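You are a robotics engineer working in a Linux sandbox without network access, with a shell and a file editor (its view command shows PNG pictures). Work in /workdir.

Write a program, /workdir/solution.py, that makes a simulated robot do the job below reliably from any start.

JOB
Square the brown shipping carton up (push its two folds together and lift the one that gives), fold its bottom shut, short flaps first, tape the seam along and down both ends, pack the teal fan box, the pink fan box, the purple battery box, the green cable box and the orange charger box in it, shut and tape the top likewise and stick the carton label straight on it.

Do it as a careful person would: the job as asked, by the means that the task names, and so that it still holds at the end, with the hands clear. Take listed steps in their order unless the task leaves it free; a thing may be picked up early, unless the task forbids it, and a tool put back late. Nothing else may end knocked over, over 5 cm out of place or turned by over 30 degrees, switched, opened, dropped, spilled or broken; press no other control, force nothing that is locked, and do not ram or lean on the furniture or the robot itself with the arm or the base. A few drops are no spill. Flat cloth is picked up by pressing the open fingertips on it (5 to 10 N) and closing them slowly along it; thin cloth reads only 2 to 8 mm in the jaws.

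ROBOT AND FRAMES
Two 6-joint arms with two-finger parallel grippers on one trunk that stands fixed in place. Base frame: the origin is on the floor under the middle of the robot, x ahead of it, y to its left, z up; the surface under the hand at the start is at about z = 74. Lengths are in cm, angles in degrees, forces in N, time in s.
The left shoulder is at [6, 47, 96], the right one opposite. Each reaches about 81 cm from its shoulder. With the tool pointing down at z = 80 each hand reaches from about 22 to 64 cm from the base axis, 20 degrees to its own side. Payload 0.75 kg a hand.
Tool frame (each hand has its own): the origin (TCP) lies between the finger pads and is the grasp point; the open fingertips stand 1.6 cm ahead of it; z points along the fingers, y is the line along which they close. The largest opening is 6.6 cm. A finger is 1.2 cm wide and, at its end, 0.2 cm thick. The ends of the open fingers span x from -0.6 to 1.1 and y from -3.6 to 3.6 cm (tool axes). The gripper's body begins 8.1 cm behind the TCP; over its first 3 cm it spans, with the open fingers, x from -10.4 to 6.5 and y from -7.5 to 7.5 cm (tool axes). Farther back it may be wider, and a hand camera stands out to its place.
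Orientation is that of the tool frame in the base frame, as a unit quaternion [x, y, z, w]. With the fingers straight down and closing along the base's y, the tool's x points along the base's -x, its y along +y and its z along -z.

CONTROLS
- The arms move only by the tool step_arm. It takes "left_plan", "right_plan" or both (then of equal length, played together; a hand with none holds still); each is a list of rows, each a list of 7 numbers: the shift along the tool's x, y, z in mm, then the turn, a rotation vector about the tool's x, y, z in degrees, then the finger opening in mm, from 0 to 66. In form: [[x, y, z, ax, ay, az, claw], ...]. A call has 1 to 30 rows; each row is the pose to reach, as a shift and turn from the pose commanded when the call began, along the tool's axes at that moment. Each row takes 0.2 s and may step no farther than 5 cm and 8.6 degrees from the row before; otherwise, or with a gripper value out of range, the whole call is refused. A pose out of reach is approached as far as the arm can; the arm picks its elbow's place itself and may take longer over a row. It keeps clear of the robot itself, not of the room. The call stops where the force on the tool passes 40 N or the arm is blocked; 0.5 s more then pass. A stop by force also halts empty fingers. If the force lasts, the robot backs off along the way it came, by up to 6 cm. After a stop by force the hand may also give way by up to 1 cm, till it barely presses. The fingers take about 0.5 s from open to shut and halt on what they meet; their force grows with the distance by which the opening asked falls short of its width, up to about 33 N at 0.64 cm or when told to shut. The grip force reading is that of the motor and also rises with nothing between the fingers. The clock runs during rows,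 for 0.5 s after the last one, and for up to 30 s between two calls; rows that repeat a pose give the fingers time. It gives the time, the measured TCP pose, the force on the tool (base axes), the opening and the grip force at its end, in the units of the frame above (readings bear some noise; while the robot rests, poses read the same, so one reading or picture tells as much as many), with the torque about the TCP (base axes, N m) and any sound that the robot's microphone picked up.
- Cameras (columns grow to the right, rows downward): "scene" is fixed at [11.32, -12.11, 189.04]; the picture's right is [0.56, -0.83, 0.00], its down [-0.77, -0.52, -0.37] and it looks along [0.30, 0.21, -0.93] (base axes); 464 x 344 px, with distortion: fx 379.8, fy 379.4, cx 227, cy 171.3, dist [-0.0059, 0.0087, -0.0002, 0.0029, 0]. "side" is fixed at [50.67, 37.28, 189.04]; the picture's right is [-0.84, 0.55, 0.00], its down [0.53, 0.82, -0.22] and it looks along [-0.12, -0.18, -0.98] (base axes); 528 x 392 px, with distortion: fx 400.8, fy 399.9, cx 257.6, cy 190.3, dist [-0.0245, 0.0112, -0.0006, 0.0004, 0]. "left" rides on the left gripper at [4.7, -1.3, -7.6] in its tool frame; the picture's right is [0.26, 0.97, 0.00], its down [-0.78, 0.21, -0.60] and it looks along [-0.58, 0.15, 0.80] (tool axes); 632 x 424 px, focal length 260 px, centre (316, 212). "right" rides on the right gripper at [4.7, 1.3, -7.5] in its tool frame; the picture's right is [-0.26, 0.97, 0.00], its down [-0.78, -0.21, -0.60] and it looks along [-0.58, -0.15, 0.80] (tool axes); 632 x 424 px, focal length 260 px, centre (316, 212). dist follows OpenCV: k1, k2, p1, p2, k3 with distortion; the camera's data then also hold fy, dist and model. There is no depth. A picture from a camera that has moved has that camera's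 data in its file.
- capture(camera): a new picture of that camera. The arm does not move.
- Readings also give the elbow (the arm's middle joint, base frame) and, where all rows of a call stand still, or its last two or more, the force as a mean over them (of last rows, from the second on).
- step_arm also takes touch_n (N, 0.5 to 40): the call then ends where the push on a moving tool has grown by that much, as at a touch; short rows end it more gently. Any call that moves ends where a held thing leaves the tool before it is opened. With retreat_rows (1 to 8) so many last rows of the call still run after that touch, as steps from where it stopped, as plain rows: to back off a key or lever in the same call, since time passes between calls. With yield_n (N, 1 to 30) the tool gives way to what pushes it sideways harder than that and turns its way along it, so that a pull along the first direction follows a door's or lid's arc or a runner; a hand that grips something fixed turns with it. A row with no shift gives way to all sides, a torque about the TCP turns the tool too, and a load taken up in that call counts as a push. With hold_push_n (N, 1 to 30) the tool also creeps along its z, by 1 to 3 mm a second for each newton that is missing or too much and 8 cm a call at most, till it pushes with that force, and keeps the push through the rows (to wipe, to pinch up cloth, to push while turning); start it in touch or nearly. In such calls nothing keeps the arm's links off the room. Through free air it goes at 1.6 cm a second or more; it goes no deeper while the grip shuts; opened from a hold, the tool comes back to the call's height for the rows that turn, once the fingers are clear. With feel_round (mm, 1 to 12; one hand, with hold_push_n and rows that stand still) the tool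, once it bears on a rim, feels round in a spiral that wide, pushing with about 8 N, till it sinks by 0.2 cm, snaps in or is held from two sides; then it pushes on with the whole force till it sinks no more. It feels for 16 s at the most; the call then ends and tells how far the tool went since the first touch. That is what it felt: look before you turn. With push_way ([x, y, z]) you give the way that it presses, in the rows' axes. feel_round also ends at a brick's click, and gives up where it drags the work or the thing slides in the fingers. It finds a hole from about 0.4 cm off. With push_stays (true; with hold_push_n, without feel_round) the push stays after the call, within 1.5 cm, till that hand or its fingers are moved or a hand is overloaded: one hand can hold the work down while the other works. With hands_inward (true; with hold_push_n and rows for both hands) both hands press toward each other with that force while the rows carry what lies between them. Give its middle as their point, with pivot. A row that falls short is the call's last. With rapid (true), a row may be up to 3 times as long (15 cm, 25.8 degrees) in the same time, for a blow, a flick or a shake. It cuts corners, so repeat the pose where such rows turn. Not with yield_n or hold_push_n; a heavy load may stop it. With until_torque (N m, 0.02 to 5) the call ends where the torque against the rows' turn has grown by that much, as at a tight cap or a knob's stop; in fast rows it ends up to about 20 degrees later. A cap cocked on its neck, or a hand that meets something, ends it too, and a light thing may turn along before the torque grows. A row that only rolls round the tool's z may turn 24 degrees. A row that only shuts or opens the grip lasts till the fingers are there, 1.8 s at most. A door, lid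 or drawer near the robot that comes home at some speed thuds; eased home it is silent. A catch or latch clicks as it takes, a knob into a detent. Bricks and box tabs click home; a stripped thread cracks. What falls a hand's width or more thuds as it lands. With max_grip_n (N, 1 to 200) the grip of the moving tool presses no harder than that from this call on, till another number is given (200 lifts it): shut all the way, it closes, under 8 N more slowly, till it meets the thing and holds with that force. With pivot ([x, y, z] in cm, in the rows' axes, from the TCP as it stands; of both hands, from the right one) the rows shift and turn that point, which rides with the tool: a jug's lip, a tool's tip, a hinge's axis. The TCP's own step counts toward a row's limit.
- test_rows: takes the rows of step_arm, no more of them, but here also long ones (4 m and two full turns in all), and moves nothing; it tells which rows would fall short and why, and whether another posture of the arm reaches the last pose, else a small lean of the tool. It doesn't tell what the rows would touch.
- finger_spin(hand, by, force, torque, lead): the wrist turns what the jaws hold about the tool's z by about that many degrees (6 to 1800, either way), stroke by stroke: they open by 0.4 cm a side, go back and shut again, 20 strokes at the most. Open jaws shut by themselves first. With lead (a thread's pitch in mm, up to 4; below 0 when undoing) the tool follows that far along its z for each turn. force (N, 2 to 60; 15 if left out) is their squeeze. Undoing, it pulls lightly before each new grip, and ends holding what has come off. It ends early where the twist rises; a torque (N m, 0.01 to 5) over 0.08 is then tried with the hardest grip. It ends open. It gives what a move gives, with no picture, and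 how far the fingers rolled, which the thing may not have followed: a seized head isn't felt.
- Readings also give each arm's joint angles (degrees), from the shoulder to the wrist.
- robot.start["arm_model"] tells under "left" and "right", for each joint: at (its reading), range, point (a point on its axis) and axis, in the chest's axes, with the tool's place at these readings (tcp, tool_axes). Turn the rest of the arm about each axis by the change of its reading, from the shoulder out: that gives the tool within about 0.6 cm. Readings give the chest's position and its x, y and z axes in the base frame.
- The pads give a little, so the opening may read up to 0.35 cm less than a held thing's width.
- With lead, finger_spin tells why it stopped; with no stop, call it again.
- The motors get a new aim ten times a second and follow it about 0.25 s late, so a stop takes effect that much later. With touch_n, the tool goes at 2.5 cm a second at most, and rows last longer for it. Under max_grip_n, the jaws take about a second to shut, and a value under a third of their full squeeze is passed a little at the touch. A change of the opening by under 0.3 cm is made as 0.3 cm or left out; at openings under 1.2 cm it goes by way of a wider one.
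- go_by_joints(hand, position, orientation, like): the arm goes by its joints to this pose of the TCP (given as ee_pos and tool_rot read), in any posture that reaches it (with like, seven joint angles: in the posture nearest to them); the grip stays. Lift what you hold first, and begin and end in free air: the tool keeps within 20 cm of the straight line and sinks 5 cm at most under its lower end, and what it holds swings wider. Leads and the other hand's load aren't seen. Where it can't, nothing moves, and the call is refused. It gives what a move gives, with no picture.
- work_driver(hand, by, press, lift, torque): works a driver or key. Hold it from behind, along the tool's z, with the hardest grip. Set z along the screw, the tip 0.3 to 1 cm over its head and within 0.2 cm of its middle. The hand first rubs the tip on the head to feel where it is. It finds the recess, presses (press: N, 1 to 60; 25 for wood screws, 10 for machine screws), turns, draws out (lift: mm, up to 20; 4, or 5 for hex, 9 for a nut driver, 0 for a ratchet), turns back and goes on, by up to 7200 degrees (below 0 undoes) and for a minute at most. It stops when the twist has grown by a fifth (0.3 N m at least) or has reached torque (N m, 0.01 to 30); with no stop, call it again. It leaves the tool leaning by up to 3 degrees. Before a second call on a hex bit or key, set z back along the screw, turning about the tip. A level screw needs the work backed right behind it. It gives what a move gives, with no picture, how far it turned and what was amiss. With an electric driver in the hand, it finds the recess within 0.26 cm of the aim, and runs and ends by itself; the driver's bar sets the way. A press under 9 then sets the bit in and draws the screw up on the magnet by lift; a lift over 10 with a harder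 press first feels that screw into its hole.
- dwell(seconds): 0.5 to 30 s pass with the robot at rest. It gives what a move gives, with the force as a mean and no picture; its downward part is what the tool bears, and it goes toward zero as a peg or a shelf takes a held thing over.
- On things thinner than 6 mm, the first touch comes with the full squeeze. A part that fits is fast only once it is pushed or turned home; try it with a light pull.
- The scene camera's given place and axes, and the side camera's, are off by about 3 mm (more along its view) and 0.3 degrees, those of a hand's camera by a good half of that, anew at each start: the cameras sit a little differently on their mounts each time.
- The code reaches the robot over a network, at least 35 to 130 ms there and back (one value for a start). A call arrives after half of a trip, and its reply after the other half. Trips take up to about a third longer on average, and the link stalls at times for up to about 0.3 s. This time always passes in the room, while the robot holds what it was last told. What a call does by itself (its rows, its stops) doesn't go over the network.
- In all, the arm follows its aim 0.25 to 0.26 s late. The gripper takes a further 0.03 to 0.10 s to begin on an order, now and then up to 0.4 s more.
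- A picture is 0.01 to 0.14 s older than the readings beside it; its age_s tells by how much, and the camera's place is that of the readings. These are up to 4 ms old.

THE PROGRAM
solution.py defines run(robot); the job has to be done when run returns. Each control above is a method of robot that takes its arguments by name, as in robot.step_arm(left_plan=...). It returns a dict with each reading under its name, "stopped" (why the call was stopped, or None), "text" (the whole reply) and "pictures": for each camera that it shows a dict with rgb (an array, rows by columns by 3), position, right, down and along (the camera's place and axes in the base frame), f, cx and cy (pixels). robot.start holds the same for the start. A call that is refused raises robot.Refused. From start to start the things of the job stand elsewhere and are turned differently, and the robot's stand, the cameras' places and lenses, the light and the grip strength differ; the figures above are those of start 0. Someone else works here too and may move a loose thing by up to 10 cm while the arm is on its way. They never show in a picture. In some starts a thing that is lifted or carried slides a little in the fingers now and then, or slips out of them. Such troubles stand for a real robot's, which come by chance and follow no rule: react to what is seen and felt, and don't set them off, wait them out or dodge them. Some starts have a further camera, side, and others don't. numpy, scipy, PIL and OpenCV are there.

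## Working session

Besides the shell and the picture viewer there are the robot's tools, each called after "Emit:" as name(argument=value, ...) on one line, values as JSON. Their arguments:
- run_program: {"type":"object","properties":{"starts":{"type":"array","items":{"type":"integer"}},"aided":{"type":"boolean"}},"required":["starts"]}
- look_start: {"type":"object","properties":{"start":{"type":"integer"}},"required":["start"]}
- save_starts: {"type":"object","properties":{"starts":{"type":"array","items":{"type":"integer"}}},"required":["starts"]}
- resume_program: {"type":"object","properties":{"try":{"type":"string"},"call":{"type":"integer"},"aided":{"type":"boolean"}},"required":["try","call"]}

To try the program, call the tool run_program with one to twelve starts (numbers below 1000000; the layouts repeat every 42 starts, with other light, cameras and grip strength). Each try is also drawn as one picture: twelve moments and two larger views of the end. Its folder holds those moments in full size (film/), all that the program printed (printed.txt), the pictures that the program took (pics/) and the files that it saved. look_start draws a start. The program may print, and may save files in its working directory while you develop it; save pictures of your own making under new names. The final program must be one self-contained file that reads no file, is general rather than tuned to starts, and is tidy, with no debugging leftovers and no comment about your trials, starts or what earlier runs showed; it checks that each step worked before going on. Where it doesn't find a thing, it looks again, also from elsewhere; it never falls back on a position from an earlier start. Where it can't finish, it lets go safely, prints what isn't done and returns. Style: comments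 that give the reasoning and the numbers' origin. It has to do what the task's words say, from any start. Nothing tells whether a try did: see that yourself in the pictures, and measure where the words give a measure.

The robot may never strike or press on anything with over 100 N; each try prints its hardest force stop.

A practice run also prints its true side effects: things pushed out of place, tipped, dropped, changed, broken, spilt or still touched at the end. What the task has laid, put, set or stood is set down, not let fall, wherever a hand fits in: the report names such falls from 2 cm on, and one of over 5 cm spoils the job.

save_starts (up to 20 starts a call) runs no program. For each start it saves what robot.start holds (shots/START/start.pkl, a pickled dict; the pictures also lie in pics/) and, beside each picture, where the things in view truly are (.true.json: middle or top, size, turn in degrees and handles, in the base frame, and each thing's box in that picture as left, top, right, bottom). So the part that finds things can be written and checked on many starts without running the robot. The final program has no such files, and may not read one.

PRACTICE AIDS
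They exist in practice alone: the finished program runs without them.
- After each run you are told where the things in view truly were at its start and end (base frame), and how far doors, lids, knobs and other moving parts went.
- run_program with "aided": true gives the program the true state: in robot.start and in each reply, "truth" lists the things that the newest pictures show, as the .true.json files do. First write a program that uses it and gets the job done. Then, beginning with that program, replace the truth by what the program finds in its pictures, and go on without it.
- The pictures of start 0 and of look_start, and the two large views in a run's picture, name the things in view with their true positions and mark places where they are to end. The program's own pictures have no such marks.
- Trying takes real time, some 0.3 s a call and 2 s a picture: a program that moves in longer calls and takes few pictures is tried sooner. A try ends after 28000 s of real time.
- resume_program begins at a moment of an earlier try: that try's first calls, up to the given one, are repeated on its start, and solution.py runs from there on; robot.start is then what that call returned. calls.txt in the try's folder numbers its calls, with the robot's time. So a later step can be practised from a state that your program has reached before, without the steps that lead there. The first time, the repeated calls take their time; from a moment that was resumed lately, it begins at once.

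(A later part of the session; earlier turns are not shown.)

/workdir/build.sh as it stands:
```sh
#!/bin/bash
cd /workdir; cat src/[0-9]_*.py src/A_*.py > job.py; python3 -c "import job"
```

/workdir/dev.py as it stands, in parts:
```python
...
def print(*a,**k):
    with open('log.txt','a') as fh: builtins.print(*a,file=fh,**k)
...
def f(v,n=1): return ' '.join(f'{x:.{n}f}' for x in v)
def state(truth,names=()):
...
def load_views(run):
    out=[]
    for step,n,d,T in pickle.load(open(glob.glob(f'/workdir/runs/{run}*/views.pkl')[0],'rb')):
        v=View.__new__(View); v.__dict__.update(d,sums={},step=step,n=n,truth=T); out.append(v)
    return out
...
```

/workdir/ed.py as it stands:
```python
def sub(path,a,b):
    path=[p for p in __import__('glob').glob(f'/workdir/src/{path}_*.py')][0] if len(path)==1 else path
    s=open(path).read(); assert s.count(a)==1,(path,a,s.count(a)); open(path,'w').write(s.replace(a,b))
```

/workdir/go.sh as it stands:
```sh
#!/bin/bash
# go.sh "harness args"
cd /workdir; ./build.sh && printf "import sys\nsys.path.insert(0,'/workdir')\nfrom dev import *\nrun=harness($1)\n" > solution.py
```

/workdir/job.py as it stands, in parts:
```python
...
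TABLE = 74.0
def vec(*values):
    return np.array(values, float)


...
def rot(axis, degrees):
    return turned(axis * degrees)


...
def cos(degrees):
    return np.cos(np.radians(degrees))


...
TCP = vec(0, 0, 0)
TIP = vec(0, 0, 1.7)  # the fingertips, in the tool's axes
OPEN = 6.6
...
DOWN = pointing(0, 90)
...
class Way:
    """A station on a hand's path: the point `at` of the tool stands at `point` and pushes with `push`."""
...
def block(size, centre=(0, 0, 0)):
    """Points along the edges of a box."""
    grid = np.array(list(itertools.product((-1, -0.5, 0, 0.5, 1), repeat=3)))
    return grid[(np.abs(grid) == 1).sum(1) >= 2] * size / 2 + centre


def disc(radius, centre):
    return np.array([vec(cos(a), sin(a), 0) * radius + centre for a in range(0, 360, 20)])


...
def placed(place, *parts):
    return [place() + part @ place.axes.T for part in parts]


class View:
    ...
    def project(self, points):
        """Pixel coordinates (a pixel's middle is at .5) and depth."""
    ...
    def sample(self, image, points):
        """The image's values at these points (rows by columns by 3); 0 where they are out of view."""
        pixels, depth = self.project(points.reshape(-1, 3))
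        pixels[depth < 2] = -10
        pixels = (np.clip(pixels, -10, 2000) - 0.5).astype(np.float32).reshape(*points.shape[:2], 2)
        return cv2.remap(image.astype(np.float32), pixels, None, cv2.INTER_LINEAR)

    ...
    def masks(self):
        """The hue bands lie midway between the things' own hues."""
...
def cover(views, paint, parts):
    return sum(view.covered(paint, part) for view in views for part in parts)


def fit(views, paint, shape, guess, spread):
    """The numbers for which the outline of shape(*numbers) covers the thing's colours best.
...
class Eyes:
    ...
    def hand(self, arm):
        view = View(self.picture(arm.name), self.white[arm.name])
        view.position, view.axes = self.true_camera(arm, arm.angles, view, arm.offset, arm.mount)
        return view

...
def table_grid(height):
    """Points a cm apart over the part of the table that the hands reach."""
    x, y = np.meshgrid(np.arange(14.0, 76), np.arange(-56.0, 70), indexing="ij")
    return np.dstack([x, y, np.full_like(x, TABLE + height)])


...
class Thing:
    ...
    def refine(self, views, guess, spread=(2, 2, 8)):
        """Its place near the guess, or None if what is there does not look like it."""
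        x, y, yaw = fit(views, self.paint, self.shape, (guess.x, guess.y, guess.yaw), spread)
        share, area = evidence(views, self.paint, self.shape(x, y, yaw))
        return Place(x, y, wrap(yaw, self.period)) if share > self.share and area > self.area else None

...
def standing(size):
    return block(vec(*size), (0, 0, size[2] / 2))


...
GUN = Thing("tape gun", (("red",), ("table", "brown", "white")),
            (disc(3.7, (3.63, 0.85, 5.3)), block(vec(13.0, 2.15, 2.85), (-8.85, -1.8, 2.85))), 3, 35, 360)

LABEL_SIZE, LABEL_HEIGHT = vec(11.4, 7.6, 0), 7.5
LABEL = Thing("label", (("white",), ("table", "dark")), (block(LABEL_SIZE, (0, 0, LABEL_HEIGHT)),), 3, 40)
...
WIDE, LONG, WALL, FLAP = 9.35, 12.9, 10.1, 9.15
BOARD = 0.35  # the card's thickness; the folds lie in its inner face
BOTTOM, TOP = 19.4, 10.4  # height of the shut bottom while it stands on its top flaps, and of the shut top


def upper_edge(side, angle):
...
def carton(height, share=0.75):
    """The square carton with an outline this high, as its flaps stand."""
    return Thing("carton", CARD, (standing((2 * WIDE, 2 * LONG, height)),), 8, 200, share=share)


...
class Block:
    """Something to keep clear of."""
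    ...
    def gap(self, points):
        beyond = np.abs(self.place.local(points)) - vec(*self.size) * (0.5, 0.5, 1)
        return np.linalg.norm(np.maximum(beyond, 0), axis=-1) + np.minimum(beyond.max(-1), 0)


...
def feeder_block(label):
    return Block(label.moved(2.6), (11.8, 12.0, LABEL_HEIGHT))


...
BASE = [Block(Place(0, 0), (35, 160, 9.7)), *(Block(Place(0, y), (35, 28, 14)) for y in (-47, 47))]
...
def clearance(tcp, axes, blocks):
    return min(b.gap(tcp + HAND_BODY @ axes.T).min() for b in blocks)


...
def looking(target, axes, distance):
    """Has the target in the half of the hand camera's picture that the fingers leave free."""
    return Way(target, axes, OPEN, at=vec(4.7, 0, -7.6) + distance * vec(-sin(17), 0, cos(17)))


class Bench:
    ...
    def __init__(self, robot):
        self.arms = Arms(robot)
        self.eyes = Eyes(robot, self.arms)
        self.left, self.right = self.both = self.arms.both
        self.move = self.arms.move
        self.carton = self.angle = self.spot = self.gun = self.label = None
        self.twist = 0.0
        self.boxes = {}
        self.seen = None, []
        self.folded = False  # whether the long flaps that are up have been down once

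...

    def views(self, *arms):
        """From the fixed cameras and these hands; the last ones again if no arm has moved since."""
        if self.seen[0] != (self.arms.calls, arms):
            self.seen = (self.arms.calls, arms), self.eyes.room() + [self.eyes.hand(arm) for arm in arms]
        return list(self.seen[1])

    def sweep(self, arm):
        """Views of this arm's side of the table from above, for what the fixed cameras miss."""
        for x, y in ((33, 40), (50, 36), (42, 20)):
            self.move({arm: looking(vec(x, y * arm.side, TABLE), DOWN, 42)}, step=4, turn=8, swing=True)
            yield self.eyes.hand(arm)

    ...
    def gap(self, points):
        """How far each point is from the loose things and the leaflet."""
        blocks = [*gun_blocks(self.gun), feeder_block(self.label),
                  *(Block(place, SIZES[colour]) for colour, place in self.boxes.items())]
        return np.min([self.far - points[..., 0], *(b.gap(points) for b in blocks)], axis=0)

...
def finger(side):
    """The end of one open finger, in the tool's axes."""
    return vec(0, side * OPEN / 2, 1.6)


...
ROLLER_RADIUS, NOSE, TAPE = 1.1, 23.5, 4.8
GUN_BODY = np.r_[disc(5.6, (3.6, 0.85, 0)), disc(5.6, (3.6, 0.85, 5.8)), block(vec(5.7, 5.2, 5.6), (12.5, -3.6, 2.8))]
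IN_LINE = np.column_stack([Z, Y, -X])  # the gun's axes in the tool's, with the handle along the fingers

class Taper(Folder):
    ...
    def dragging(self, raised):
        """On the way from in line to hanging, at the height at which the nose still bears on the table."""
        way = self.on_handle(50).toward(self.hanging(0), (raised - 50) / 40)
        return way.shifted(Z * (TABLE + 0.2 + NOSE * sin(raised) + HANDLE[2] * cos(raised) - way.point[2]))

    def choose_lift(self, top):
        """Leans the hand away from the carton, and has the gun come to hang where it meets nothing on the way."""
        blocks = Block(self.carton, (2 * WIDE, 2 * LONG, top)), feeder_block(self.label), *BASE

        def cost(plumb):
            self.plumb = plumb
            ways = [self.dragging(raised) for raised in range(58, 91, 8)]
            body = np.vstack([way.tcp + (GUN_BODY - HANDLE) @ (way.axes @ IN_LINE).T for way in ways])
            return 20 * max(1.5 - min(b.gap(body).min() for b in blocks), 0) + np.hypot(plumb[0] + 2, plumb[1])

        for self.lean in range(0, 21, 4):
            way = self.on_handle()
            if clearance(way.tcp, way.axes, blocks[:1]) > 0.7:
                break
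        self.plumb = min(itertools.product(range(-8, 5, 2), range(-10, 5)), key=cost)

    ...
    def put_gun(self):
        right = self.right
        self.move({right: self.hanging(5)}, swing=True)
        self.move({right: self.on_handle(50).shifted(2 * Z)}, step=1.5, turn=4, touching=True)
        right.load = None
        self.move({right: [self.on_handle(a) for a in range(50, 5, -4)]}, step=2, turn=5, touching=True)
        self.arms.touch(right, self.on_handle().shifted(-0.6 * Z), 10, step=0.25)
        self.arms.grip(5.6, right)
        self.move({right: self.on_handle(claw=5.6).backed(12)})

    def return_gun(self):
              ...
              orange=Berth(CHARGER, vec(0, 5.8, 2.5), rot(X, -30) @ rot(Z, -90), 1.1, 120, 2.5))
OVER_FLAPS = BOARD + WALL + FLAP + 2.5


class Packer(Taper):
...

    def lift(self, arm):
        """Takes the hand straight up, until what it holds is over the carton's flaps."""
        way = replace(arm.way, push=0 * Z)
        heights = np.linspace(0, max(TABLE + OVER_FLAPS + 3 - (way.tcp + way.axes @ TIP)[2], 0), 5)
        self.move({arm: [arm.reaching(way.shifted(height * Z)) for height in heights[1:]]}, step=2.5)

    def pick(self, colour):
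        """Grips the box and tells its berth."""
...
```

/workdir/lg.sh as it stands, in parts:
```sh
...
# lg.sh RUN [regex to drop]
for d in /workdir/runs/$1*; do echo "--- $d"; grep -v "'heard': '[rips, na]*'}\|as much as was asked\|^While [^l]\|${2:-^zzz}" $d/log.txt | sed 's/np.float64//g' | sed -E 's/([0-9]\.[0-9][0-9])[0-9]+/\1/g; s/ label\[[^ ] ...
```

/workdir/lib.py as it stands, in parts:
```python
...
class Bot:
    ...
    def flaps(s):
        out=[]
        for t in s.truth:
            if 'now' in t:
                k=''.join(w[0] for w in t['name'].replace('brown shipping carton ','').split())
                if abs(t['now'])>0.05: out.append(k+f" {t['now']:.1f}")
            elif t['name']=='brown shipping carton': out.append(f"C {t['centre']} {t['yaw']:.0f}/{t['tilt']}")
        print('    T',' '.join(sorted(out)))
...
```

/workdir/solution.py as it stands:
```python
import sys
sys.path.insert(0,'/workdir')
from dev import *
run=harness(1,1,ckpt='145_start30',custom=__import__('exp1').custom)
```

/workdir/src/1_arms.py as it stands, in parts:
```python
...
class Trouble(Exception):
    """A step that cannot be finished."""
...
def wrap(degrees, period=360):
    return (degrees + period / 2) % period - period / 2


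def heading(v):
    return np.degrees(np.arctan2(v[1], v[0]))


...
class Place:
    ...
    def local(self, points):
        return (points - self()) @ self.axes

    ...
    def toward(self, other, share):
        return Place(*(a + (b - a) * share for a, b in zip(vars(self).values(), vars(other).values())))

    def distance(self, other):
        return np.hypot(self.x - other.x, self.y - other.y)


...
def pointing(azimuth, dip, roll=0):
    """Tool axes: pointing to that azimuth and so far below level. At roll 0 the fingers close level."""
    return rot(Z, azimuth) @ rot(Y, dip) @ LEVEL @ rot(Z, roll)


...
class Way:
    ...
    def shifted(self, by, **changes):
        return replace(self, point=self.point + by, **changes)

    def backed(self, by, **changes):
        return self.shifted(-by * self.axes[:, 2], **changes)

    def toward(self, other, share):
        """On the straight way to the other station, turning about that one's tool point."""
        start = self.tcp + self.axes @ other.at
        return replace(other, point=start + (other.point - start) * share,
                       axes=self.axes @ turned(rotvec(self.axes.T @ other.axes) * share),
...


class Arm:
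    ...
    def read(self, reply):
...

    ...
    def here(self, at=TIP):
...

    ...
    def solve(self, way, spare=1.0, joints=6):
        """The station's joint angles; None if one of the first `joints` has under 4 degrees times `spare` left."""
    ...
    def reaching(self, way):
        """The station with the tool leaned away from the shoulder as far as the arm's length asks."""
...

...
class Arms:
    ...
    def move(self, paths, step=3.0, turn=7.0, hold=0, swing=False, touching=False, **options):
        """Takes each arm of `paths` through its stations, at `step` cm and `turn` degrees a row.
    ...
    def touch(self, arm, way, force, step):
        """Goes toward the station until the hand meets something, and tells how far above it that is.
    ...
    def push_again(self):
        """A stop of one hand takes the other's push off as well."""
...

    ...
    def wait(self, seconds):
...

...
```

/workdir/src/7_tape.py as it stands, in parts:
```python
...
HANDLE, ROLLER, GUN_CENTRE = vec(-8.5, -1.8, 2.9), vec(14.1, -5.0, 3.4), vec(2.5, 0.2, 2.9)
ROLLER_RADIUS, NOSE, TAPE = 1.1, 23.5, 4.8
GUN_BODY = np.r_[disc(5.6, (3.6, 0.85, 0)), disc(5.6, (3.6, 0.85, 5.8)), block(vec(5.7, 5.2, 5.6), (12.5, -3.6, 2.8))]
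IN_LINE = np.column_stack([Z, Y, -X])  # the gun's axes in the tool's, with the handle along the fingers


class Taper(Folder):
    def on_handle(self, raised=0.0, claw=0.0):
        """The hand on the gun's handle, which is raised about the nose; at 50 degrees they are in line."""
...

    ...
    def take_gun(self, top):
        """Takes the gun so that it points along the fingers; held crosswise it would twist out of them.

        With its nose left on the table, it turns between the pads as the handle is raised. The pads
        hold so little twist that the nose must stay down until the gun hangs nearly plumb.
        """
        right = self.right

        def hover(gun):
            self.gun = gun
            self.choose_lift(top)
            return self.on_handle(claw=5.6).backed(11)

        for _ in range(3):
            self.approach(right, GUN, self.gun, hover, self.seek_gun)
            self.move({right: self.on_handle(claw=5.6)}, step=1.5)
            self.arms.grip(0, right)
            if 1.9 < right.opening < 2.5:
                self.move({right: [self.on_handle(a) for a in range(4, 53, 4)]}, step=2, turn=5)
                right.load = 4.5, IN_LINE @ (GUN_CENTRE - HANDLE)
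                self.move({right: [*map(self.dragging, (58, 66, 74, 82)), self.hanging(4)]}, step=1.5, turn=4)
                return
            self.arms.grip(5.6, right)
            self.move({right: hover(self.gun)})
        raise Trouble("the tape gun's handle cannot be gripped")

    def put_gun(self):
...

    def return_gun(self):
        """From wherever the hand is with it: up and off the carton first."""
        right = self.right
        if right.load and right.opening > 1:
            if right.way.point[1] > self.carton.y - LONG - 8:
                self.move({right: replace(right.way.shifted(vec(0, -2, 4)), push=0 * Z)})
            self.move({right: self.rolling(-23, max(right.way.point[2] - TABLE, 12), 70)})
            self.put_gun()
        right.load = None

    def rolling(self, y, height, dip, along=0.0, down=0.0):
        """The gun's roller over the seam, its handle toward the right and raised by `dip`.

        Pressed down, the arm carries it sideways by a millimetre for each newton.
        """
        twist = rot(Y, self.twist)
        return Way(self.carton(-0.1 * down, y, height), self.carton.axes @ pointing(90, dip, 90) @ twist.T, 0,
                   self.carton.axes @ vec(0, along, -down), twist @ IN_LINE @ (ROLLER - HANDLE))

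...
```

```bash
cd /workdir && python3 - <<'E'
from ed import sub
import re
s=open('src/7_tape.py').read()
a=s.index('    def return_gun(self):'); b=s.index('    def rolling(self')
s=s[:a]+'''    def find_tumbled_gun(self):
        """Its red parts' pose, first guessed from the points in space that nearly all views show red."""
        views = [*self.sweep(self.right), *self.eyes.room()]
        grid = np.vstack([table_grid(height)[:, :66] for height in range(2, 24, 2)])
        votes = sum(view.sample(view.votes(RED), grid) for view in views)
        red = grid[votes > max(votes.max() - 1.5, 1.5)]
        if len(red) < 10:
            raise Trouble("the tape gun is nowhere to be seen")
        along = np.linalg.svd(red - red.mean(0), full_matrices=False)[2][0]
        fits = (fit(views, RED, tumbled_gun, (*red.mean(0) - 4 * way, heading(way), -60 * way[2], roll), (3, 3, 3, 20, 20, 40))
                for way in (along, -along) for roll in (0, 180))
        return max(fits, key=lambda numbers: cover(views, RED, tumbled_gun(*numbers)))

    def fetch_gun(self, top):
        """Takes it from above however it lies; with the hand turned to suit the side that is up, it then hangs as usual."""
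        right, numbers = self.right, self.find_tumbled_gun()
        print('tumbled', np.round(numbers, 1))
        middle, (yaw, pitch, roll) = numbers[:3], numbers[3:]
        ahead, azimuth = rot(Z, yaw) @ rot(Y, pitch) @ X, yaw + 180 * (cos(roll) < 0)
        blocks = Block(self.carton, (2 * WIDE, 2 * LONG, top)), feeder_block(self.label), *BASE

        def station(along, skew, lean, dip):
            return Way(middle + along * ahead, rot(Z, yaw) @ rot(X, lean) @ pointing(azimuth + skew - yaw, dip), OPEN, at=TCP)

        def cost(grip):
            way = station(*grip)
            if any(right.solve(way.backed(back), spare=2) is None for back in (0, 12)):
                return np.inf
            tips = way.tcp + np.array([finger(-1), finger(1)]) @ way.axes.T
            room = min(clearance(way.tcp, way.axes, blocks), *(b.gap(tips).min() for b in blocks))
            return 30 * max(1 - room, 0) + np.abs(grip - vec(0, 0, wrap(roll, 180) / 2, 90)) @ (5, 1, 0.5, 0.5)

        grip = station(*min(itertools.product((-2, 0, 2, 4), (-15, 0, 15), range(-30, 31, 10), (70, 90, 110)), key=cost))
        self.move({right: right.reaching(grip.backed(12).shifted(8 * Z))}, swing=True)
        self.move({right: grip.backed(6)})
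        self.arms.touch(right, grip, 10, step=1)
        self.arms.grip(0, right)
        if not self.holds_gun():
            self.arms.grip(OPEN, right)
            raise Trouble("the fingers missed the tape gun")
        right.load = GUN_LOAD
        hanging = Way(vec(*(middle + 6 * ahead)[:2], TABLE + NOSE + 10), pointing(heading(grip.axes @ Y) - 90, 90), at=TCP)
        self.move({right: [right.reaching(grip.toward(hanging, share)) for share in (0.3, 0.6, 1)]}, step=1.5, touching=True)
        self.move({right: self.hanging(8)}, swing=True)

    def holds_gun(self):
        """The handle is 2.2 by 2.9 cm."""
        return self.right.way.claw == 0 and 1.8 < self.right.opening < 3.6

    def gun_is_back(self):
        self.lift(self.right)
        self.move({self.right: self.right.reaching(looking(self.gun(-3, 0, 3), DOWN, 36))}, step=4, swing=True)
        place = GUN.refine([self.eyes.hand(self.right)], self.gun)
        print('back', place and (self.gun.local(place()), place.yaw - self.gun.yaw))
        return place and place.distance(self.gun) < 2.5 and abs(wrap(place.yaw - self.gun.yaw)) < 10

    def return_gun(self):
        """Lays it back where it was taken from, also if it has slipped out on the way."""
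        right = self.right
        for _ in range(5):
            try:
                if self.taping and self.holds_gun():  # up and off the carton first
                    roller = right.here(self.rolling(0, 0, 0).at).point
                    if roller[1] > self.carton.y - LONG - 8:
                        self.move({right: replace(right.way.shifted(vec(0, -2, 4)), push=0 * Z)})
                    self.move({right: self.rolling(-23, max(roller[2] - TABLE, 12), 70)})
                    self.put_gun()
                right.load = None
                if not self.taping or self.gun_is_back():
                    self.taping = None
                    return
                self.fetch_gun(self.taping)
                self.put_gun()
            except Trouble as trouble:
                print(f"While putting the tape gun back, {trouble}.")
                self.arms.push_again()
        raise Trouble("the tape gun cannot be put back")

'''+s[b:]
open('src/7_tape.py','w').write(s)
sub('7','''            if 1.9 < right.opening < 2.5:
                self.move({right: [self.on_handle(a) for a in range(4, 53, 4)]}, step=2, turn=5)
                right.load = 4.5, IN_LINE @ (GUN_CENTRE - HANDLE)
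''','''            if self.holds_gun():
                self.taping = top
                self.move({right: [self.on_handle(a) for a in range(4, 53, 4)]}, step=2, turn=5)
                right.load = GUN_LOAD
''')
sub('7','''# the gun's axes in the tool's, with the handle along the fingers
''','''# the gun's axes in the tool's, with the handle along the fingers
GUN_LOAD = 4.5, IN_LINE @ (GUN_CENTRE - HANDLE)
''')
sub('3','''LABEL_SIZE, LABEL_HEIGHT =''','''RED = ("red",), ("table", "white")


def tumbled_gun(x, y, z, yaw, pitch, roll):
    """The handle, whose middle is at this point, and the upper hub."""
    axes = rot(Z, yaw) @ rot(Y, pitch) @ rot(X, roll)
    parts = block(vec(13.0, 2.15, 2.85)), disc(3.7, (12.5, 2.65, 2.45 * np.sign(axes[2, 2])))
    return [vec(x, y, z) + part @ axes.T for part in parts]


LABEL_SIZE, LABEL_HEIGHT =''')
sub('4','''        self.folded = False  #''','''        self.taping = None  # while the tape gun is out of its place: the height of the seam
        self.folded = False  #''')
lift='''    def lift(self, arm):
        """Takes the hand straight up, until what it holds is over the carton's flaps."""
        way = replace(arm.way, push=0 * Z)
        heights = np.linspace(0, max(TABLE + OVER_FLAPS + 3 - (way.tcp + way.axes @ TIP)[2], 0), 5)
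        self.move({arm: [arm.reaching(way.shifted(height * Z)) for height in heights[1:]]}, step=2.5)

'''
sub('8',lift,'')
sub('8','OVER_FLAPS = BOARD + WALL + FLAP + 2.5\n','')
sub('3',"and of the shut top\n","and of the shut top\nOVER_FLAPS = BOARD + WALL + FLAP + 2.5\n")
sub('4','    def views(self, *arms):',lift+'    def views(self, *arms):')
E
cat > exp1.py <<'E'
from dev import *
def custom(J,P):
    R=J.right
    J.taping=None
    def tr(): 
        P.capture(camera='scene'); return state(P.truth,('gun',)).split('gun')[-1]
    drops=[lambda: [J.hanging(5), J.hanging(5).toward(J.on_handle(50).shifted(2*Z),0.4)], lambda: [J.hanging(3)], lambda:[J.hanging(5),J.hanging(5).toward(J.rolling(-20,24,50),0.3)],
           lambda:[J.hanging(5),J.rolling(-23,8,65)], lambda:[J.hanging(6),J.rolling(-23,6,35)]]
    for k,d in enumerate(drops):
        J.take_gun(BOTTOM); print('home',f(vars(J.gun).values()))
        J.move({R:d()},swing=True); J.arms.grip(5,R); J.arms.wait(2); J.arms.grip(0,R)
        print('--- drop',k,P.n,tr())
        from PIL import Image
        Image.fromarray(P.capture(camera=J.eyes.fixed[-1])['pictures'][J.eyes.fixed[-1]]['rgb']).save(f'drop{k}.png')
        J.return_gun(); print('returned',P.n,tr())
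E
./go.sh "7,7,ckpt='145_start4',custom=__import__('exp1').custom" ; sed -i "s/harness(7,7/harness(5,5/" solution.py; cat solution.py
```

```text
import sys
sys.path.insert(0,'/workdir')
from dev import *
run=harness(5,5,ckpt='145_start4',custom=__import__('exp1').custom)
```

Emit:
resume_program(try="145_start4", call=140, aided=true)

```text
start 4: the program ran to its end; ended at 315 s after 69 calls; force stops 1, the hardest at 40 N; side effects: set gun is still touched; picture: runs/147_start4/film.png
truly, at the start (base frame, cm): brown shipping carton middle [34.0, 14.0, 74.2], turned -90.0 degrees; teal fan box middle [43.0, 33.5, 77.3], turned 0.0 degrees; brown shipping carton inside top [29.5, 14.0, 83.3], turned -90.0 degrees; pink fan box middle [48.8, 48.7, 77.3], turned 158.0 degrees; purple battery box middle [31.7, 55.0, 75.2], turned -158.0 degrees; green cable box middle [22.7, 35.8, 75.2], turned 164.0 degrees; orange charger box middle [22.9, 45.2, 75.7], turned -108.0 degrees; carton label middle [44.5, -39.0, 81.5], turned -90.0 degrees; brown shipping carton back wall middle [34.0, -4.0, 75.2], turned to 178.0 degrees (shut 90.0, open 0.0); brown shipping carton back top flap middle [43.6, -4.0, 75.2], turned to 0.0 degrees (shut 90.0, open 0.0); brown shipping carton right wall middle [34.0, -7.5, 74.5], turned to 2.0 degrees (shut 90.0, open 0.0); brown shipping carton back bottom flap middle [24.4, -4.0, 75.2], turned to 0.0 degrees (shut 90.0, open 0.0); brown shipping carton front top flap middle [43.6, 14.0, 74.2], turned to 0.0 degrees (shut 90.0, open 0.0); brown shipping carton left wall middle [34.0, 17.5, 74.9], turned to 2.0 degrees (shut 90.0, open 0.0); brown shipping carton front bottom flap middle [24.4, 14.0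, 74.2], turned to 0.0 degrees (shut 90.0, open 0.0); brown shipping carton left top flap middle [43.2, 17.5, 74.9], turned to 0.0 degrees (shut 90.0, open 0.0)
truly, at the end (base frame, cm): brown shipping carton middle [25.8, 4.1, 88.1], turned -86.0 degrees; teal fan box middle [43.0, 33.5, 77.3], turned 0.0 degrees; brown shipping carton inside top [35.0, 4.6, 92.6], turned -86.0 degrees; pink fan box middle [48.8, 48.7, 77.3], turned 158.0 degrees; purple battery box middle [31.7, 55.0, 75.2], turned -158.0 degrees; green cable box middle [22.7, 35.8, 75.2], turned 164.0 degrees; orange charger box middle [22.9, 45.2, 75.7], turned -108.0 degrees; carton label middle [44.5, -39.0, 81.5], turned -90.0 degrees; red tape gun middle [22.0, -30.9, 81.4], turned 7.0 degrees; brown shipping carton left bottom flap middle [34.6, 12.9, 92.8], turned to 90.0 degrees (shut 90.0, open 0.0); brown shipping carton left wall middle [34.2, 17.5, 88.1], turned to 91.3 degrees (shut 90.0, open 0.0); brown shipping carton back bottom flap middle [39.6, 5.3, 93.2], turned to 90.3 degrees (shut 90.0, open 0.0); brown shipping carton front bottom flap middle [30.4, 4.3, 93.2], turned to 90.3 degrees (shut 90.0, open 0.0); brown shipping carton back wall middle [44.1, 5.6, 88.1], turned to 88.7 degrees (shut 90.0, open 0.0); brown shipping carton right bottom flap middle [35.4, -3.3, 92.8], turned to 90.0 degrees (shut 90.0, open 0.0); brown shipping carton left top flap middle [34.2, 17.5, 78.9], turned to -0.0 degrees (shut 90.0, open 0.0)
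truly, parts that move: brown shipping carton back wall turns from 90 (shut) to 0 (open) degrees: 178 at the start, 45 to 178 on the way, 88.7 at the end; brown shipping carton back top flap turns from 90 (shut) to 0 (open) degrees: 0 at the start, -1.7 to 4.1 on the way, -0.4 at the end; brown shipping carton right wall turns from 90 (shut) to 0 (open) degrees: 2 at the start, 2 to 135 on the way, 91.3 at the end; brown shipping carton back bottom flap turns from 90 (shut) to 0 (open) degrees: 0 at the start, -0.8 to 90.3 on the way, 90.3 at the end; brown shipping carton front top flap turns from 90 (shut) to 0 (open) degrees: 0 at the start, -2.7 to 1.3 on the way, 0.2 at the end; brown shipping carton left wall turns from 90 (shut) to 0 (open) degrees: 2 at the start, 2 to 135 on the way, 91.3 at the end; brown shipping carton front bottom flap turns from 90 (shut) to 0 (open) degrees: 0 at the start, 0 to 90.3 on the way, 90.3 at the end; brown shipping carton left top flap turns from 90 (shut) to 0 (open) degrees: 0 at the start, 0 to 0 on the way, -0 at the end
```

```bash
cd /workdir; grep -v "as much\|^approach" runs/147*/log.txt | sed 's/np.float64//g' | cut -c1-260
```

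```text
resumed, hands off by 0.02 C[25.8 4.1 88.1]-86/90
home 35.8 -26.1 11.9
--- drop 0 150 [21.7 -31.2 81.4]6/90 roller[29.6 -30.4 68.7]38
back None
While putting the tape gun back, the tape gun is nowhere to be seen.
back None
While putting the tape gun back, the tape gun is nowhere to be seen.
back None
tumbled [ 22.1 -29.3  82.1 180.4 -37.4 -90. ]
While putting the tape gun back, the right hand does not reach [ 26. -35. 100.].
back None
While putting the tape gun back, the tape gun is nowhere to be seen.
back None
tumbled [ 21.  -29.8  80.1 177.4 -48.6 -90. ]
   ! 209 {'stopped in row 5 (right hand)': 'the force on the tool passed its limit at 40 N (the readings'} [('34.5 17.2 102.1', '-1 -0 0'), ('21.0 -31.2 87.3', '2 0 -1')]
While putting the tape gun back, the arm was stopped: stopped in row 5 (right hand): the force on the tool passed its limit at 40 N (the readings are from after the stop); the commanded pose is now the measured one.
FAILED in 5 call 209 Trouble('the tape gun cannot be put back') C[25.8 4.1 88.1]-86/90 ['custom:15', 'return_gun:1626']
```

```bash
cd /workdir && python3 - <<'E'
import sys; sys.path.insert(0,'/workdir')
from dev import *
V=load_views('147')
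V=[v for v in V][1:7]
W=Image.new('RGB',(474*3,318*2))
for j,v in enumerate(V): W.paste(Image.fromarray(v.rgb).resize((474,318)),(j%3*474,j//3*318))
W.save('tmp/a.png')
E
```

```text
(no output)
```

View /workdir/tmp/a.png

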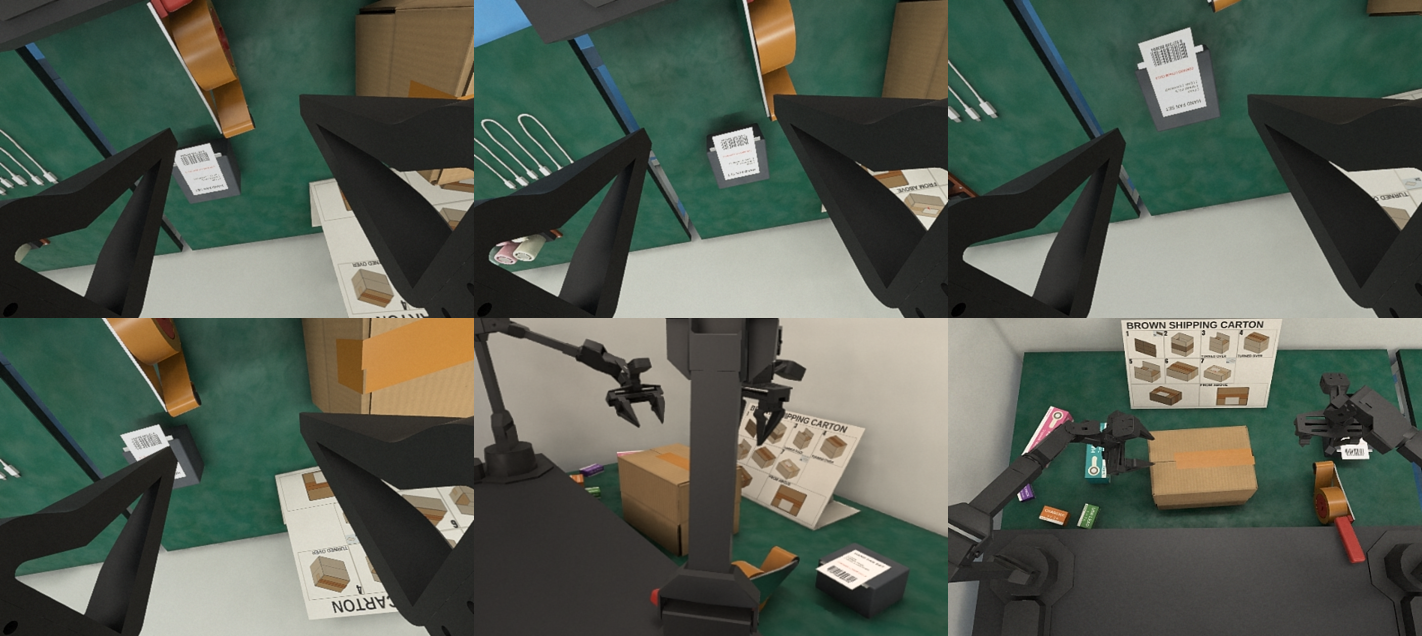

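```bash
cd /workdir && python3 - <<'E'
from ed import sub
sub('7','''        """Leans the hand away from the carton, and has the gun come to hang where it meets nothing on the way."""
''','''        """Leans the hand away from the carton, and has the gun come to hang where it meets nothing on the way.

        Should it slip out there, it topples toward the robot; from 48 cm out it stays off the base plate.
        """
''')
sub('7','''            ways = [self.dragging(raised) for raised in range(58, 91, 8)]
''','''            if self.right.solve(self.hanging(8), spare=3) is None:
                return np.inf
            ways = [self.dragging(raised) for raised in range(58, 91, 8)]
''')
sub('7','''+ np.hypot(plumb[0] + 2, plumb[1])''','''+ np.hypot(ways[-1].point[0] - 48, 2 * plumb[1])''')
sub('7','''itertools.product(range(-8, 5, 2), range(-10, 5))''','''itertools.product(range(-8, 21, 2), range(-10, 5))''')
sub('7','''        self.move({right: self.on_handle(50).shifted(2 * Z)}, step=1.5, turn=4, touching=True)
        right.load = None
        self.move({right: [self.on_handle(a) for a in range(50, 5, -4)]}, step=2, turn=5, touching=True)
        self.arms.touch(right, self.on_handle().shifted(-0.6 * Z), 10, step=0.25)
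        self.arms.grip(5.6, right)
        self.move({right: self.on_handle(claw=5.6).backed(12)})
''','''        self.move({right: [self.dragging(raised).shifted(Z) for raised in (76, 63, 50)]}, step=1.5, turn=4, touching=True)
        right.load = None
        self.move({right: [self.on_handle(a) for a in range(50, 13, -4)]}, step=2, turn=5, touching=True)
        if right.opening > 2.55:  # held by the handle's sides, it has come down on edge and is laid over onto its plate
            self.move({right: replace(self.on_handle(9), axes=self.gun.axes @ rot(X, -55) @ DOWN)}, turn=4, touching=True)
        else:
            self.move({right: self.on_handle(6)}, step=2, touching=True)
            self.arms.touch(right, self.on_handle().shifted(-0.6 * Z), 10, step=0.25)
        self.arms.grip(5.6, right)
        self.move({right: right.way.backed(12)})
''')
sub('7','''        fits = (fit(views, RED, tumbled_gun, (*red.mean(0) - 4 * way, heading(way), -60 * way[2], roll), (3, 3, 3, 20, 20, 40))
                for way in (along, -along) for roll in (0, 180))
        return max(fits, key=lambda numbers: cover(views, RED, tumbled_gun(*numbers)))
''','''        guesses = ((*red.mean(0) - 2 * way, heading(way), -60 * way[2], roll)
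                   for way in (along, -along) for roll in range(0, 360, 90))
        fits = (fit(views, GUN_PAINT, tumbled_gun, guess, (3, 3, 3, 20, 20, 30)) for guess in guesses)
        return max(fits, key=lambda numbers: cover(views, GUN_PAINT, tumbled_gun(*numbers)))
''')
sub('7',"view.votes(RED)","view.votes(GUN.paint)")
sub('7','''        ahead, azimuth = rot(Z, yaw) @ rot(Y, pitch) @ X, yaw + 180 * (cos(roll) < 0)
''','''        ahead, azimuth = rot(Z, yaw) @ rot(Y, pitch) @ X, yaw + 180 * (cos(roll - 45) < 0)
''')
sub('7',"wrap(roll, 180) / 2","wrap(roll, 90) / 2")
s=open('src/3_things.py').read()
a=s.index('RED = ("red",)'); b=s.index('LABEL_SIZE, LABEL_HEIGHT =')
s=s[:a]+'''# Its whole outline, for when it has fallen: handle, roll and the tape that runs to the nose.
GUN_PAINT = ("red", "brown"), ("table",)
GUN_PARTS = (GUN.parts[1], np.r_[disc(5.6, (3.6, 0.85, 0.5)), disc(5.6, (3.6, 0.85, 5.3))],
             block(vec(5.7, 4, 4.8), (12.5, -3.6, 2.9)))


def tumbled_gun(x, y, z, yaw, pitch, roll):
    """With the middle of its handle at this point."""
    axes = rot(Z, yaw) @ rot(Y, pitch) @ rot(X, roll)
    return [vec(x, y, z) + (part - GUN_PARTS[0].mean(0)) @ axes.T for part in GUN_PARTS]


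'''+s[b:]
open('src/3_things.py','w').write(s)
sub('7','''GUN_BODY = np.r_[disc(5.6, (3.6, 0.85, 0)), disc(5.6, (3.6, 0.85, 5.8)), block(vec(5.7, 5.2, 5.6), (12.5, -3.6, 2.8))]
''','')
sub('7','(GUN_BODY - HANDLE)','(np.vstack(GUN_PARTS[1:]) - HANDLE)')
sub('7','max(1.5 - min(b.gap(body)','max(2 - min(b.gap(body)')
sub('4','((33, 40), (50, 36), (42, 20))','((31, 38), (48, 34), (44, 16), (27, 20))')
E
sed -i 's/J.hanging(5).toward(J.on_handle(50).shifted(2\*Z),0.4)/J.dragging(76).shifted(4*Z)/' exp1.py
./go.sh "5,5,ckpt='145_start4',custom=__import__('exp1').custom"
```

```text
(no output)
```

Emit:
resume_program(try="145_start4", call=140, aided=true)

```text
start 4: the program ran to its end; ended at 441 s after 103 calls; force stops 0; side effects: none; picture: runs/148_start4/film.png
truly, at the start (base frame, cm): brown shipping carton middle [34.0, 14.0, 74.2], turned -90.0 degrees; teal fan box middle [43.0, 33.5, 77.3], turned 0.0 degrees; brown shipping carton inside top [29.5, 14.0, 83.3], turned -90.0 degrees; pink fan box middle [48.8, 48.7, 77.3], turned 158.0 degrees; purple battery box middle [31.7, 55.0, 75.2], turned -158.0 degrees; green cable box middle [22.7, 35.8, 75.2], turned 164.0 degrees; orange charger box middle [22.9, 45.2, 75.7], turned -108.0 degrees; carton label middle [44.5, -39.0, 81.5], turned -90.0 degrees; brown shipping carton back wall middle [34.0, -4.0, 75.2], turned to 178.0 degrees (shut 90.0, open 0.0); brown shipping carton back top flap middle [43.6, -4.0, 75.2], turned to 0.0 degrees (shut 90.0, open 0.0); brown shipping carton right wall middle [34.0, -7.5, 74.5], turned to 2.0 degrees (shut 90.0, open 0.0); brown shipping carton back bottom flap middle [24.4, -4.0, 75.2], turned to 0.0 degrees (shut 90.0,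 open 0.0); brown shipping carton front top flap middle [43.6, 14.0, 74.2], turned to 0.0 degrees (shut 90.0, open 0.0); brown shipping carton left wall middle [34.0, 17.5, 74.9], turned to 2.0 degrees (shut 90.0, open 0.0); brown shipping carton front bottom flap middle [24.4, 14.0, 74.2], turned to 0.0 degrees (shut 90.0, open 0.0); brown shipping carton left top flap middle [43.2, 17.5, 74.9], turned to 0.0 degrees (shut 90.0, open 0.0)
truly, at the end (base frame, cm): brown shipping carton middle [25.8, 4.1, 88.1], turned -86.0 degrees; teal fan box middle [43.0, 33.5, 77.3], turned 0.0 degrees; brown shipping carton inside top [35.0, 4.6, 92.6], turned -86.0 degrees; pink fan box middle [48.8, 48.7, 77.3], turned 158.0 degrees; purple battery box middle [31.7, 55.0, 75.2], turned -158.0 degrees; green cable box middle [22.7, 35.8, 75.2], turned 164.0 degrees; orange charger box middle [22.9, 45.2, 75.7], turned -108.0 degrees; carton label middle [44.5, -39.0, 81.5], turned -90.0 degrees; brown shipping carton right bottom flap middle [35.4, -3.3, 92.8], turned to 90.0 degrees (shut 90.0, open 0.0); brown shipping carton left bottom flap middle [34.6, 12.9, 92.8], turned to 90.0 degrees (shut 90.0, open 0.0); brown shipping carton right wall middle [35.8, -7.8, 88.1], turned to 91.3 degrees (shut 90.0, open 0.0); brown shipping carton left wall middle [34.2, 17.5, 88.1], turned to 91.3 degrees (shut 90.0, open 0.0); brown shipping carton back bottom flap middle [39.6, 5.3, 93.2], turned to 90.3 degrees (shut 90.0, open 0.0); brown shipping carton front bottom flap middle [30.4, 4.3, 93.2], turned to 90.3 degrees (shut 90.0, open 0.0); brown shipping carton back wall middle [44.1, 5.6, 88.1], turned to 88.7 degrees (shut 90.0, open 0.0); brown shipping carton right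 top flap middle [35.8, -7.8, 78.9], turned to -0.0 degrees (shut 90.0, open 0.0)
truly, parts that move: brown shipping carton back wall turns from 90 (shut) to 0 (open) degrees: 178 at the start, 88.7 to 178 on the way, 88.7 at the end; brown shipping carton back top flap turns from 90 (shut) to 0 (open) degrees: 0 at the start, -0.4 to 0 on the way, -0.4 at the end; brown shipping carton right wall turns from 90 (shut) to 0 (open) degrees: 2 at the start, 2 to 91.3 on the way, 91.3 at the end; brown shipping carton back bottom flap turns from 90 (shut) to 0 (open) degrees: 0 at the start, 0 to 90.3 on the way, 90.3 at the end; brown shipping carton front top flap turns from 90 (shut) to 0 (open) degrees: 0 at the start, 0 to 0.2 on the way, 0.2 at the end; brown shipping carton left wall turns from 90 (shut) to 0 (open) degrees: 2 at the start, 2 to 91.3 on the way, 91.3 at the end; brown shipping carton front bottom flap turns from 90 (shut) to 0 (open) degrees: 0 at the start, 0 to 90.3 on the way, 90.3 at the end; brown shipping carton left top flap turns from 90 (shut) to 0 (open) degrees: 0 at the start, 0 to 0 on the way, 0 at the end
```

```bash
cd /workdir; grep -v "as much\|^approach" runs/148*/log.txt | sed 's/np.float64//g' | cut -c1-200
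```

```text
resumed, hands off by 0.02 C[25.8 4.1 88.1]-86/90
home 35.8 -26.1 11.8
--- drop 0 150 [40.5 -15.6 76.7]14/176 roller[53.5 -12.4 70.0]7
back None
tumbled [ 37.5 -10.2  98.7 191.6 -35.8  79.8]
While putting the tape gun back, the fingers missed the tape gun.
back None
tumbled [ 37.7  -9.7  99.7 193.6 -31.6  88.2]
While putting the tape gun back, the fingers missed the tape gun.
back None
tumbled [ 35.  -10.6  99.9 116.8 -64.8  73. ]
While putting the tape gun back, the fingers missed the tape gun.
back (array([ 6.6, 12.9,  0. ]), (2.598702609656442))
tumbled [ 37.  -13.2  97.8 139.1 -39.5  93.8]
While putting the tape gun back, the fingers missed the tape gun.
back None
tumbled [ 39.1  -8.3 100.9 197.1 -26.   77.9]
While putting the tape gun back, the fingers missed the tape gun.
FAILED in 5 call 243 Trouble('the tape gun cannot be put back') C[25.8 4.1 88.1]-86/90 ['custom:15', 'return_gun:1637']
```

```bash
cd /workdir && python3 - <<'E'
import sys; sys.path.insert(0,'/workdir')
from dev import *
V=load_views('148')
V=[v for v in V][2:8]
W=Image.new('RGB',(474*3,318*2))
for j,v in enumerate(V): W.paste(Image.fromarray(v.rgb).resize((474,318)),(j%3*474,j//3*318))
W.save('tmp/a.png')
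E
```

```text
(no output)
```

View /workdir/tmp/a.png

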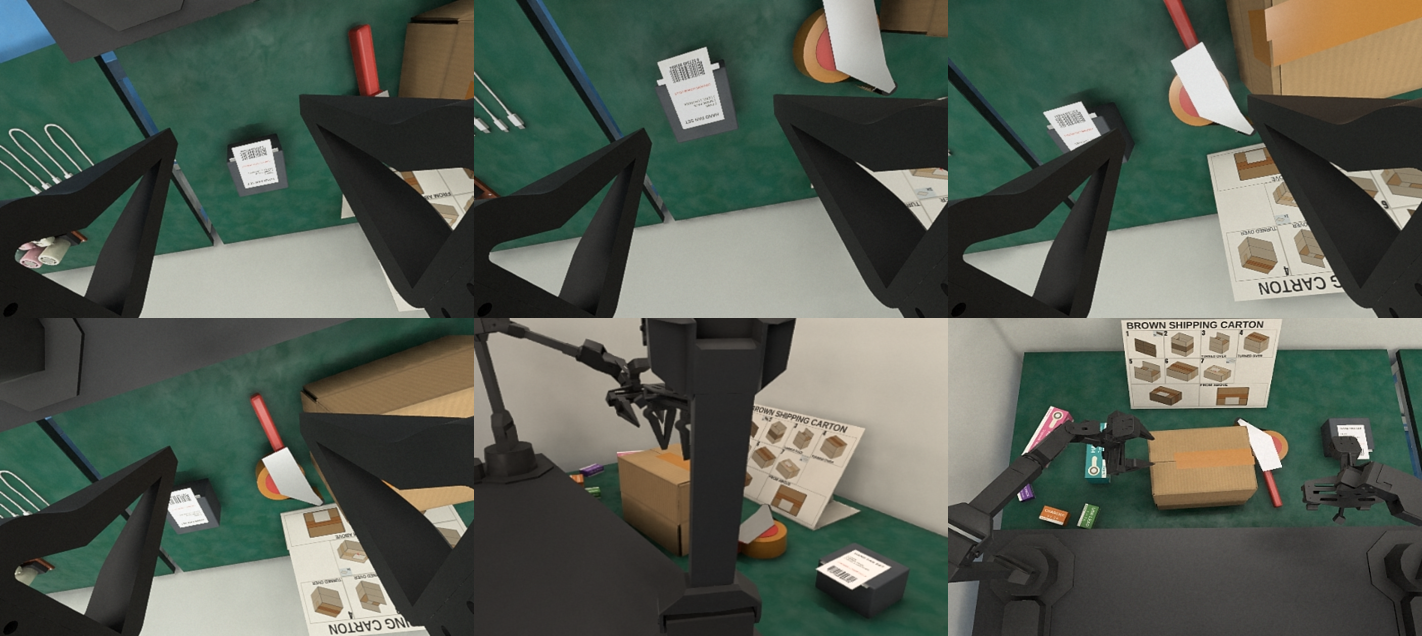

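```bash
cd /workdir && python3 - <<'E'
from ed import sub
sub('3','GUN_PAINT = ("red", "brown"), ("table",)','GUN_PAINT = ("red",), ("table",)')
E
./build.sh; cat > /tmp/tg.py <<'E'
import sys,time; sys.path.insert(0,'/workdir')
from dev import *
import builtins; print=builtins.print
def go(views,show=True):
    grid = np.vstack([table_grid(height)[:, :66] for height in range(2, 24, 2)])
    votes = sum(view.sample(view.votes(GUN.paint), grid) for view in views)
    red = grid[votes > max(votes.max() - 1.5, 1.5)]
    along = np.linalg.svd(red - red.mean(0), full_matrices=False)[2][0]
    print(len(red),votes.max(),red.mean(0),along.round(2))
    guesses = [(*red.mean(0) - 2 * way, heading(way), -60 * way[2], roll) for way in (along, -along) for roll in range(0, 360, 90)]
    t=time.time()
    for g in guesses:
        n=fit(views, GUN_PAINT, tumbled_gun, g, (3, 3, 3, 20, 20, 30)); print(np.round(g),n,round(cover(views,GUN_PAINT,tumbled_gun(*n))))
    print(time.time()-t)
V=load_views('148'); go(V[2:8])
V=load_views('147'); go(V[2:7])
E
python3 /tmp/tg.py
```

```text
42 5.0 [ 35.3 -16.1  77.8] [ 1.  -0.1  0.2]
[ 33. -16.  77.  -8. -13.   0.] [ 31.4 -16.2  76.1  13.   13.  116.2] 6596
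[ 33. -16.  77.  -8. -13.  90.] [ 31.4 -16.2  76.1  13.   13.  116.2] 6597
[ 33. -16.  77.  -8. -13. 180.] [ 31.4 -16.2  76.2  13.2  13.5 116.2] 6596
[ 33. -16.  77.  -8. -13. 270.] [ 31.6 -15.9  76.   15.9   4.9 269. ] 5007
[ 37. -16.  78. 172.  13.   0.] [ 29.7 -16.2  75.5 188.2  18.1  87.7] 1750
[ 37. -16.  78. 172.  13.  90.] [ 29.7 -16.2  75.5 188.3  18.2  87.8] 1750
[ 37. -16.  78. 172.  13. 180.] [ 39.2 -16.4  78.2 169.6  31.8 242.9] -916
[ 37. -16.  78. 172.  13. 270.] [ 38.9 -16.3  78.7 170.2  35.7 258.4] -765
6.7896788120269775/tmp/tg.py:8: RuntimeWarning: Mean of empty slice.
  along = np.linalg.svd(red - red.mean(0), full_matrices=False)[2][0]
numpy/_core/_methods.py:136: RuntimeWarning: invalid value encountered in divide
  ret = um.true_divide(
Traceback (most recent call last):
  File "/tmp/tg.py", line 16, in <module>
    V=load_views('147'); go(V[2:7])
                         ~~^^^^^^^^
  File "/tmp/tg.py", line 8, in go
    along = np.linalg.svd(red - red.mean(0), full_matrices=False)[2][0]
            ~~~~~~~~~~~~~~~~~~~~~~~~~~~~~~~~~~~~~~~~~~~~~~~~~~~~~~~~^^^
IndexError: index 0 is out of bounds for axis 0 with size 0
```

```bash
cd /workdir && python3 - <<'E'
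from ed import sub
sub('3','GUN_PAINT = ("red",), ("table",)','GUN_PAINT = ("red", "brown"), ("table",)')
sub('3','''    """With the middle of its handle at this point."""
    axes = rot(Z, yaw) @ rot(Y, pitch) @ rot(X, roll)
    return [vec(x, y, z) + (part - GUN_PARTS[0].mean(0)) @ axes.T for part in GUN_PARTS]
''','''    """With the middle of its handle at this point, or as far above it as the table asks."""
    axes = rot(Z, yaw) @ rot(Y, pitch) @ rot(X, roll)
    parts = [(part - GUN_PARTS[0].mean(0)) @ axes.T for part in GUN_PARTS]
    return [part + (x, y, max(z, TABLE - np.vstack(parts)[:, 2].min())) for part in parts]
''')
sub('2','''    @property
    def tan(self):''','''    def overlook(self, colour, part):
        """Counts this colour as unknown inside the outline of a convex part."""
        outline = cv2.convexHull(np.clip(self.project(part)[0], -5000, 5000).astype(np.int32))
        self.masks[colour] = cv2.fillConvexPoly(self.masks[colour].astype(np.uint8), outline, 0) > 0

    @property
    def tan(self):''')
sub('7','''    def find_tumbled_gun(self):''','''    def find_tumbled_gun(self, top):''')
sub('7','''        if len(red) < 10:
            raise Trouble("the tape gun is nowhere to be seen")
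''','''        if len(red) < 10:
            raise Trouble("the tape gun is nowhere to be seen")
        for view in views:
            view.overlook("brown", *placed(self.carton, standing((2 * WIDE + 2, 2 * LONG + 2, top + 1))))
''')
sub('7','self.find_tumbled_gun()','self.find_tumbled_gun(top)')
sub('7','''        middle, (yaw, pitch, roll) = numbers[:3], numbers[3:]''','''        middle, (yaw, pitch, roll) = tumbled_gun(*numbers)[0].mean(0), numbers[3:]''')
E
./build.sh; sed -i 's/^    along = np.linalg/    [v.overlook("brown", *placed(Place(34.9,5.2,4), standing((2 * WIDE + 2, 2 * LONG + 2, BOTTOM + 1)))) for v in views]\n    along = np.linalg/; s/^V=load_views(.147.*//' /tmp/tg.py; python3 /tmp/tg.py
```

```text
42 5.0 [ 35.3 -16.1  77.8] [ 1.  -0.1  0.2]
[ 33. -16.  77.  -8. -13.   0.] [ 31.9 -16.4  76.1  -6.5  -2.3   2.7] 6813
[ 33. -16.  77.  -8. -13.  90.] [ 31.2 -16.2  73.2   1.8  -6.5  99. ] 7494
[ 33. -16.  77.  -8. -13. 180.] [ 31.7 -16.   76.3  14.2  -2.1 172.4] 13252
[ 33. -16.  77.  -8. -13. 270.] [ 31.7 -15.9  71.5  14.2  -2.7 182.9] 13034
[ 37. -16.  78. 172.  13.   0.] [ 25.8 -17.2  76.2 189.    0.   -0. ] 621
[ 37. -16.  78. 172.  13.  90.] [ 41.9 -17.6  77.4 172.5   0.1  88.8] -2175
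[ 37. -16.  78. 172.  13. 180.] [ 41.  -18.   78.4 164.8   5.6 183. ] -3976
[ 37. -16.  78. 172.  13. 270.] [ 41.1 -17.9  79.2 171.9  -0.  266.6] -4968
8.140974998474121
```

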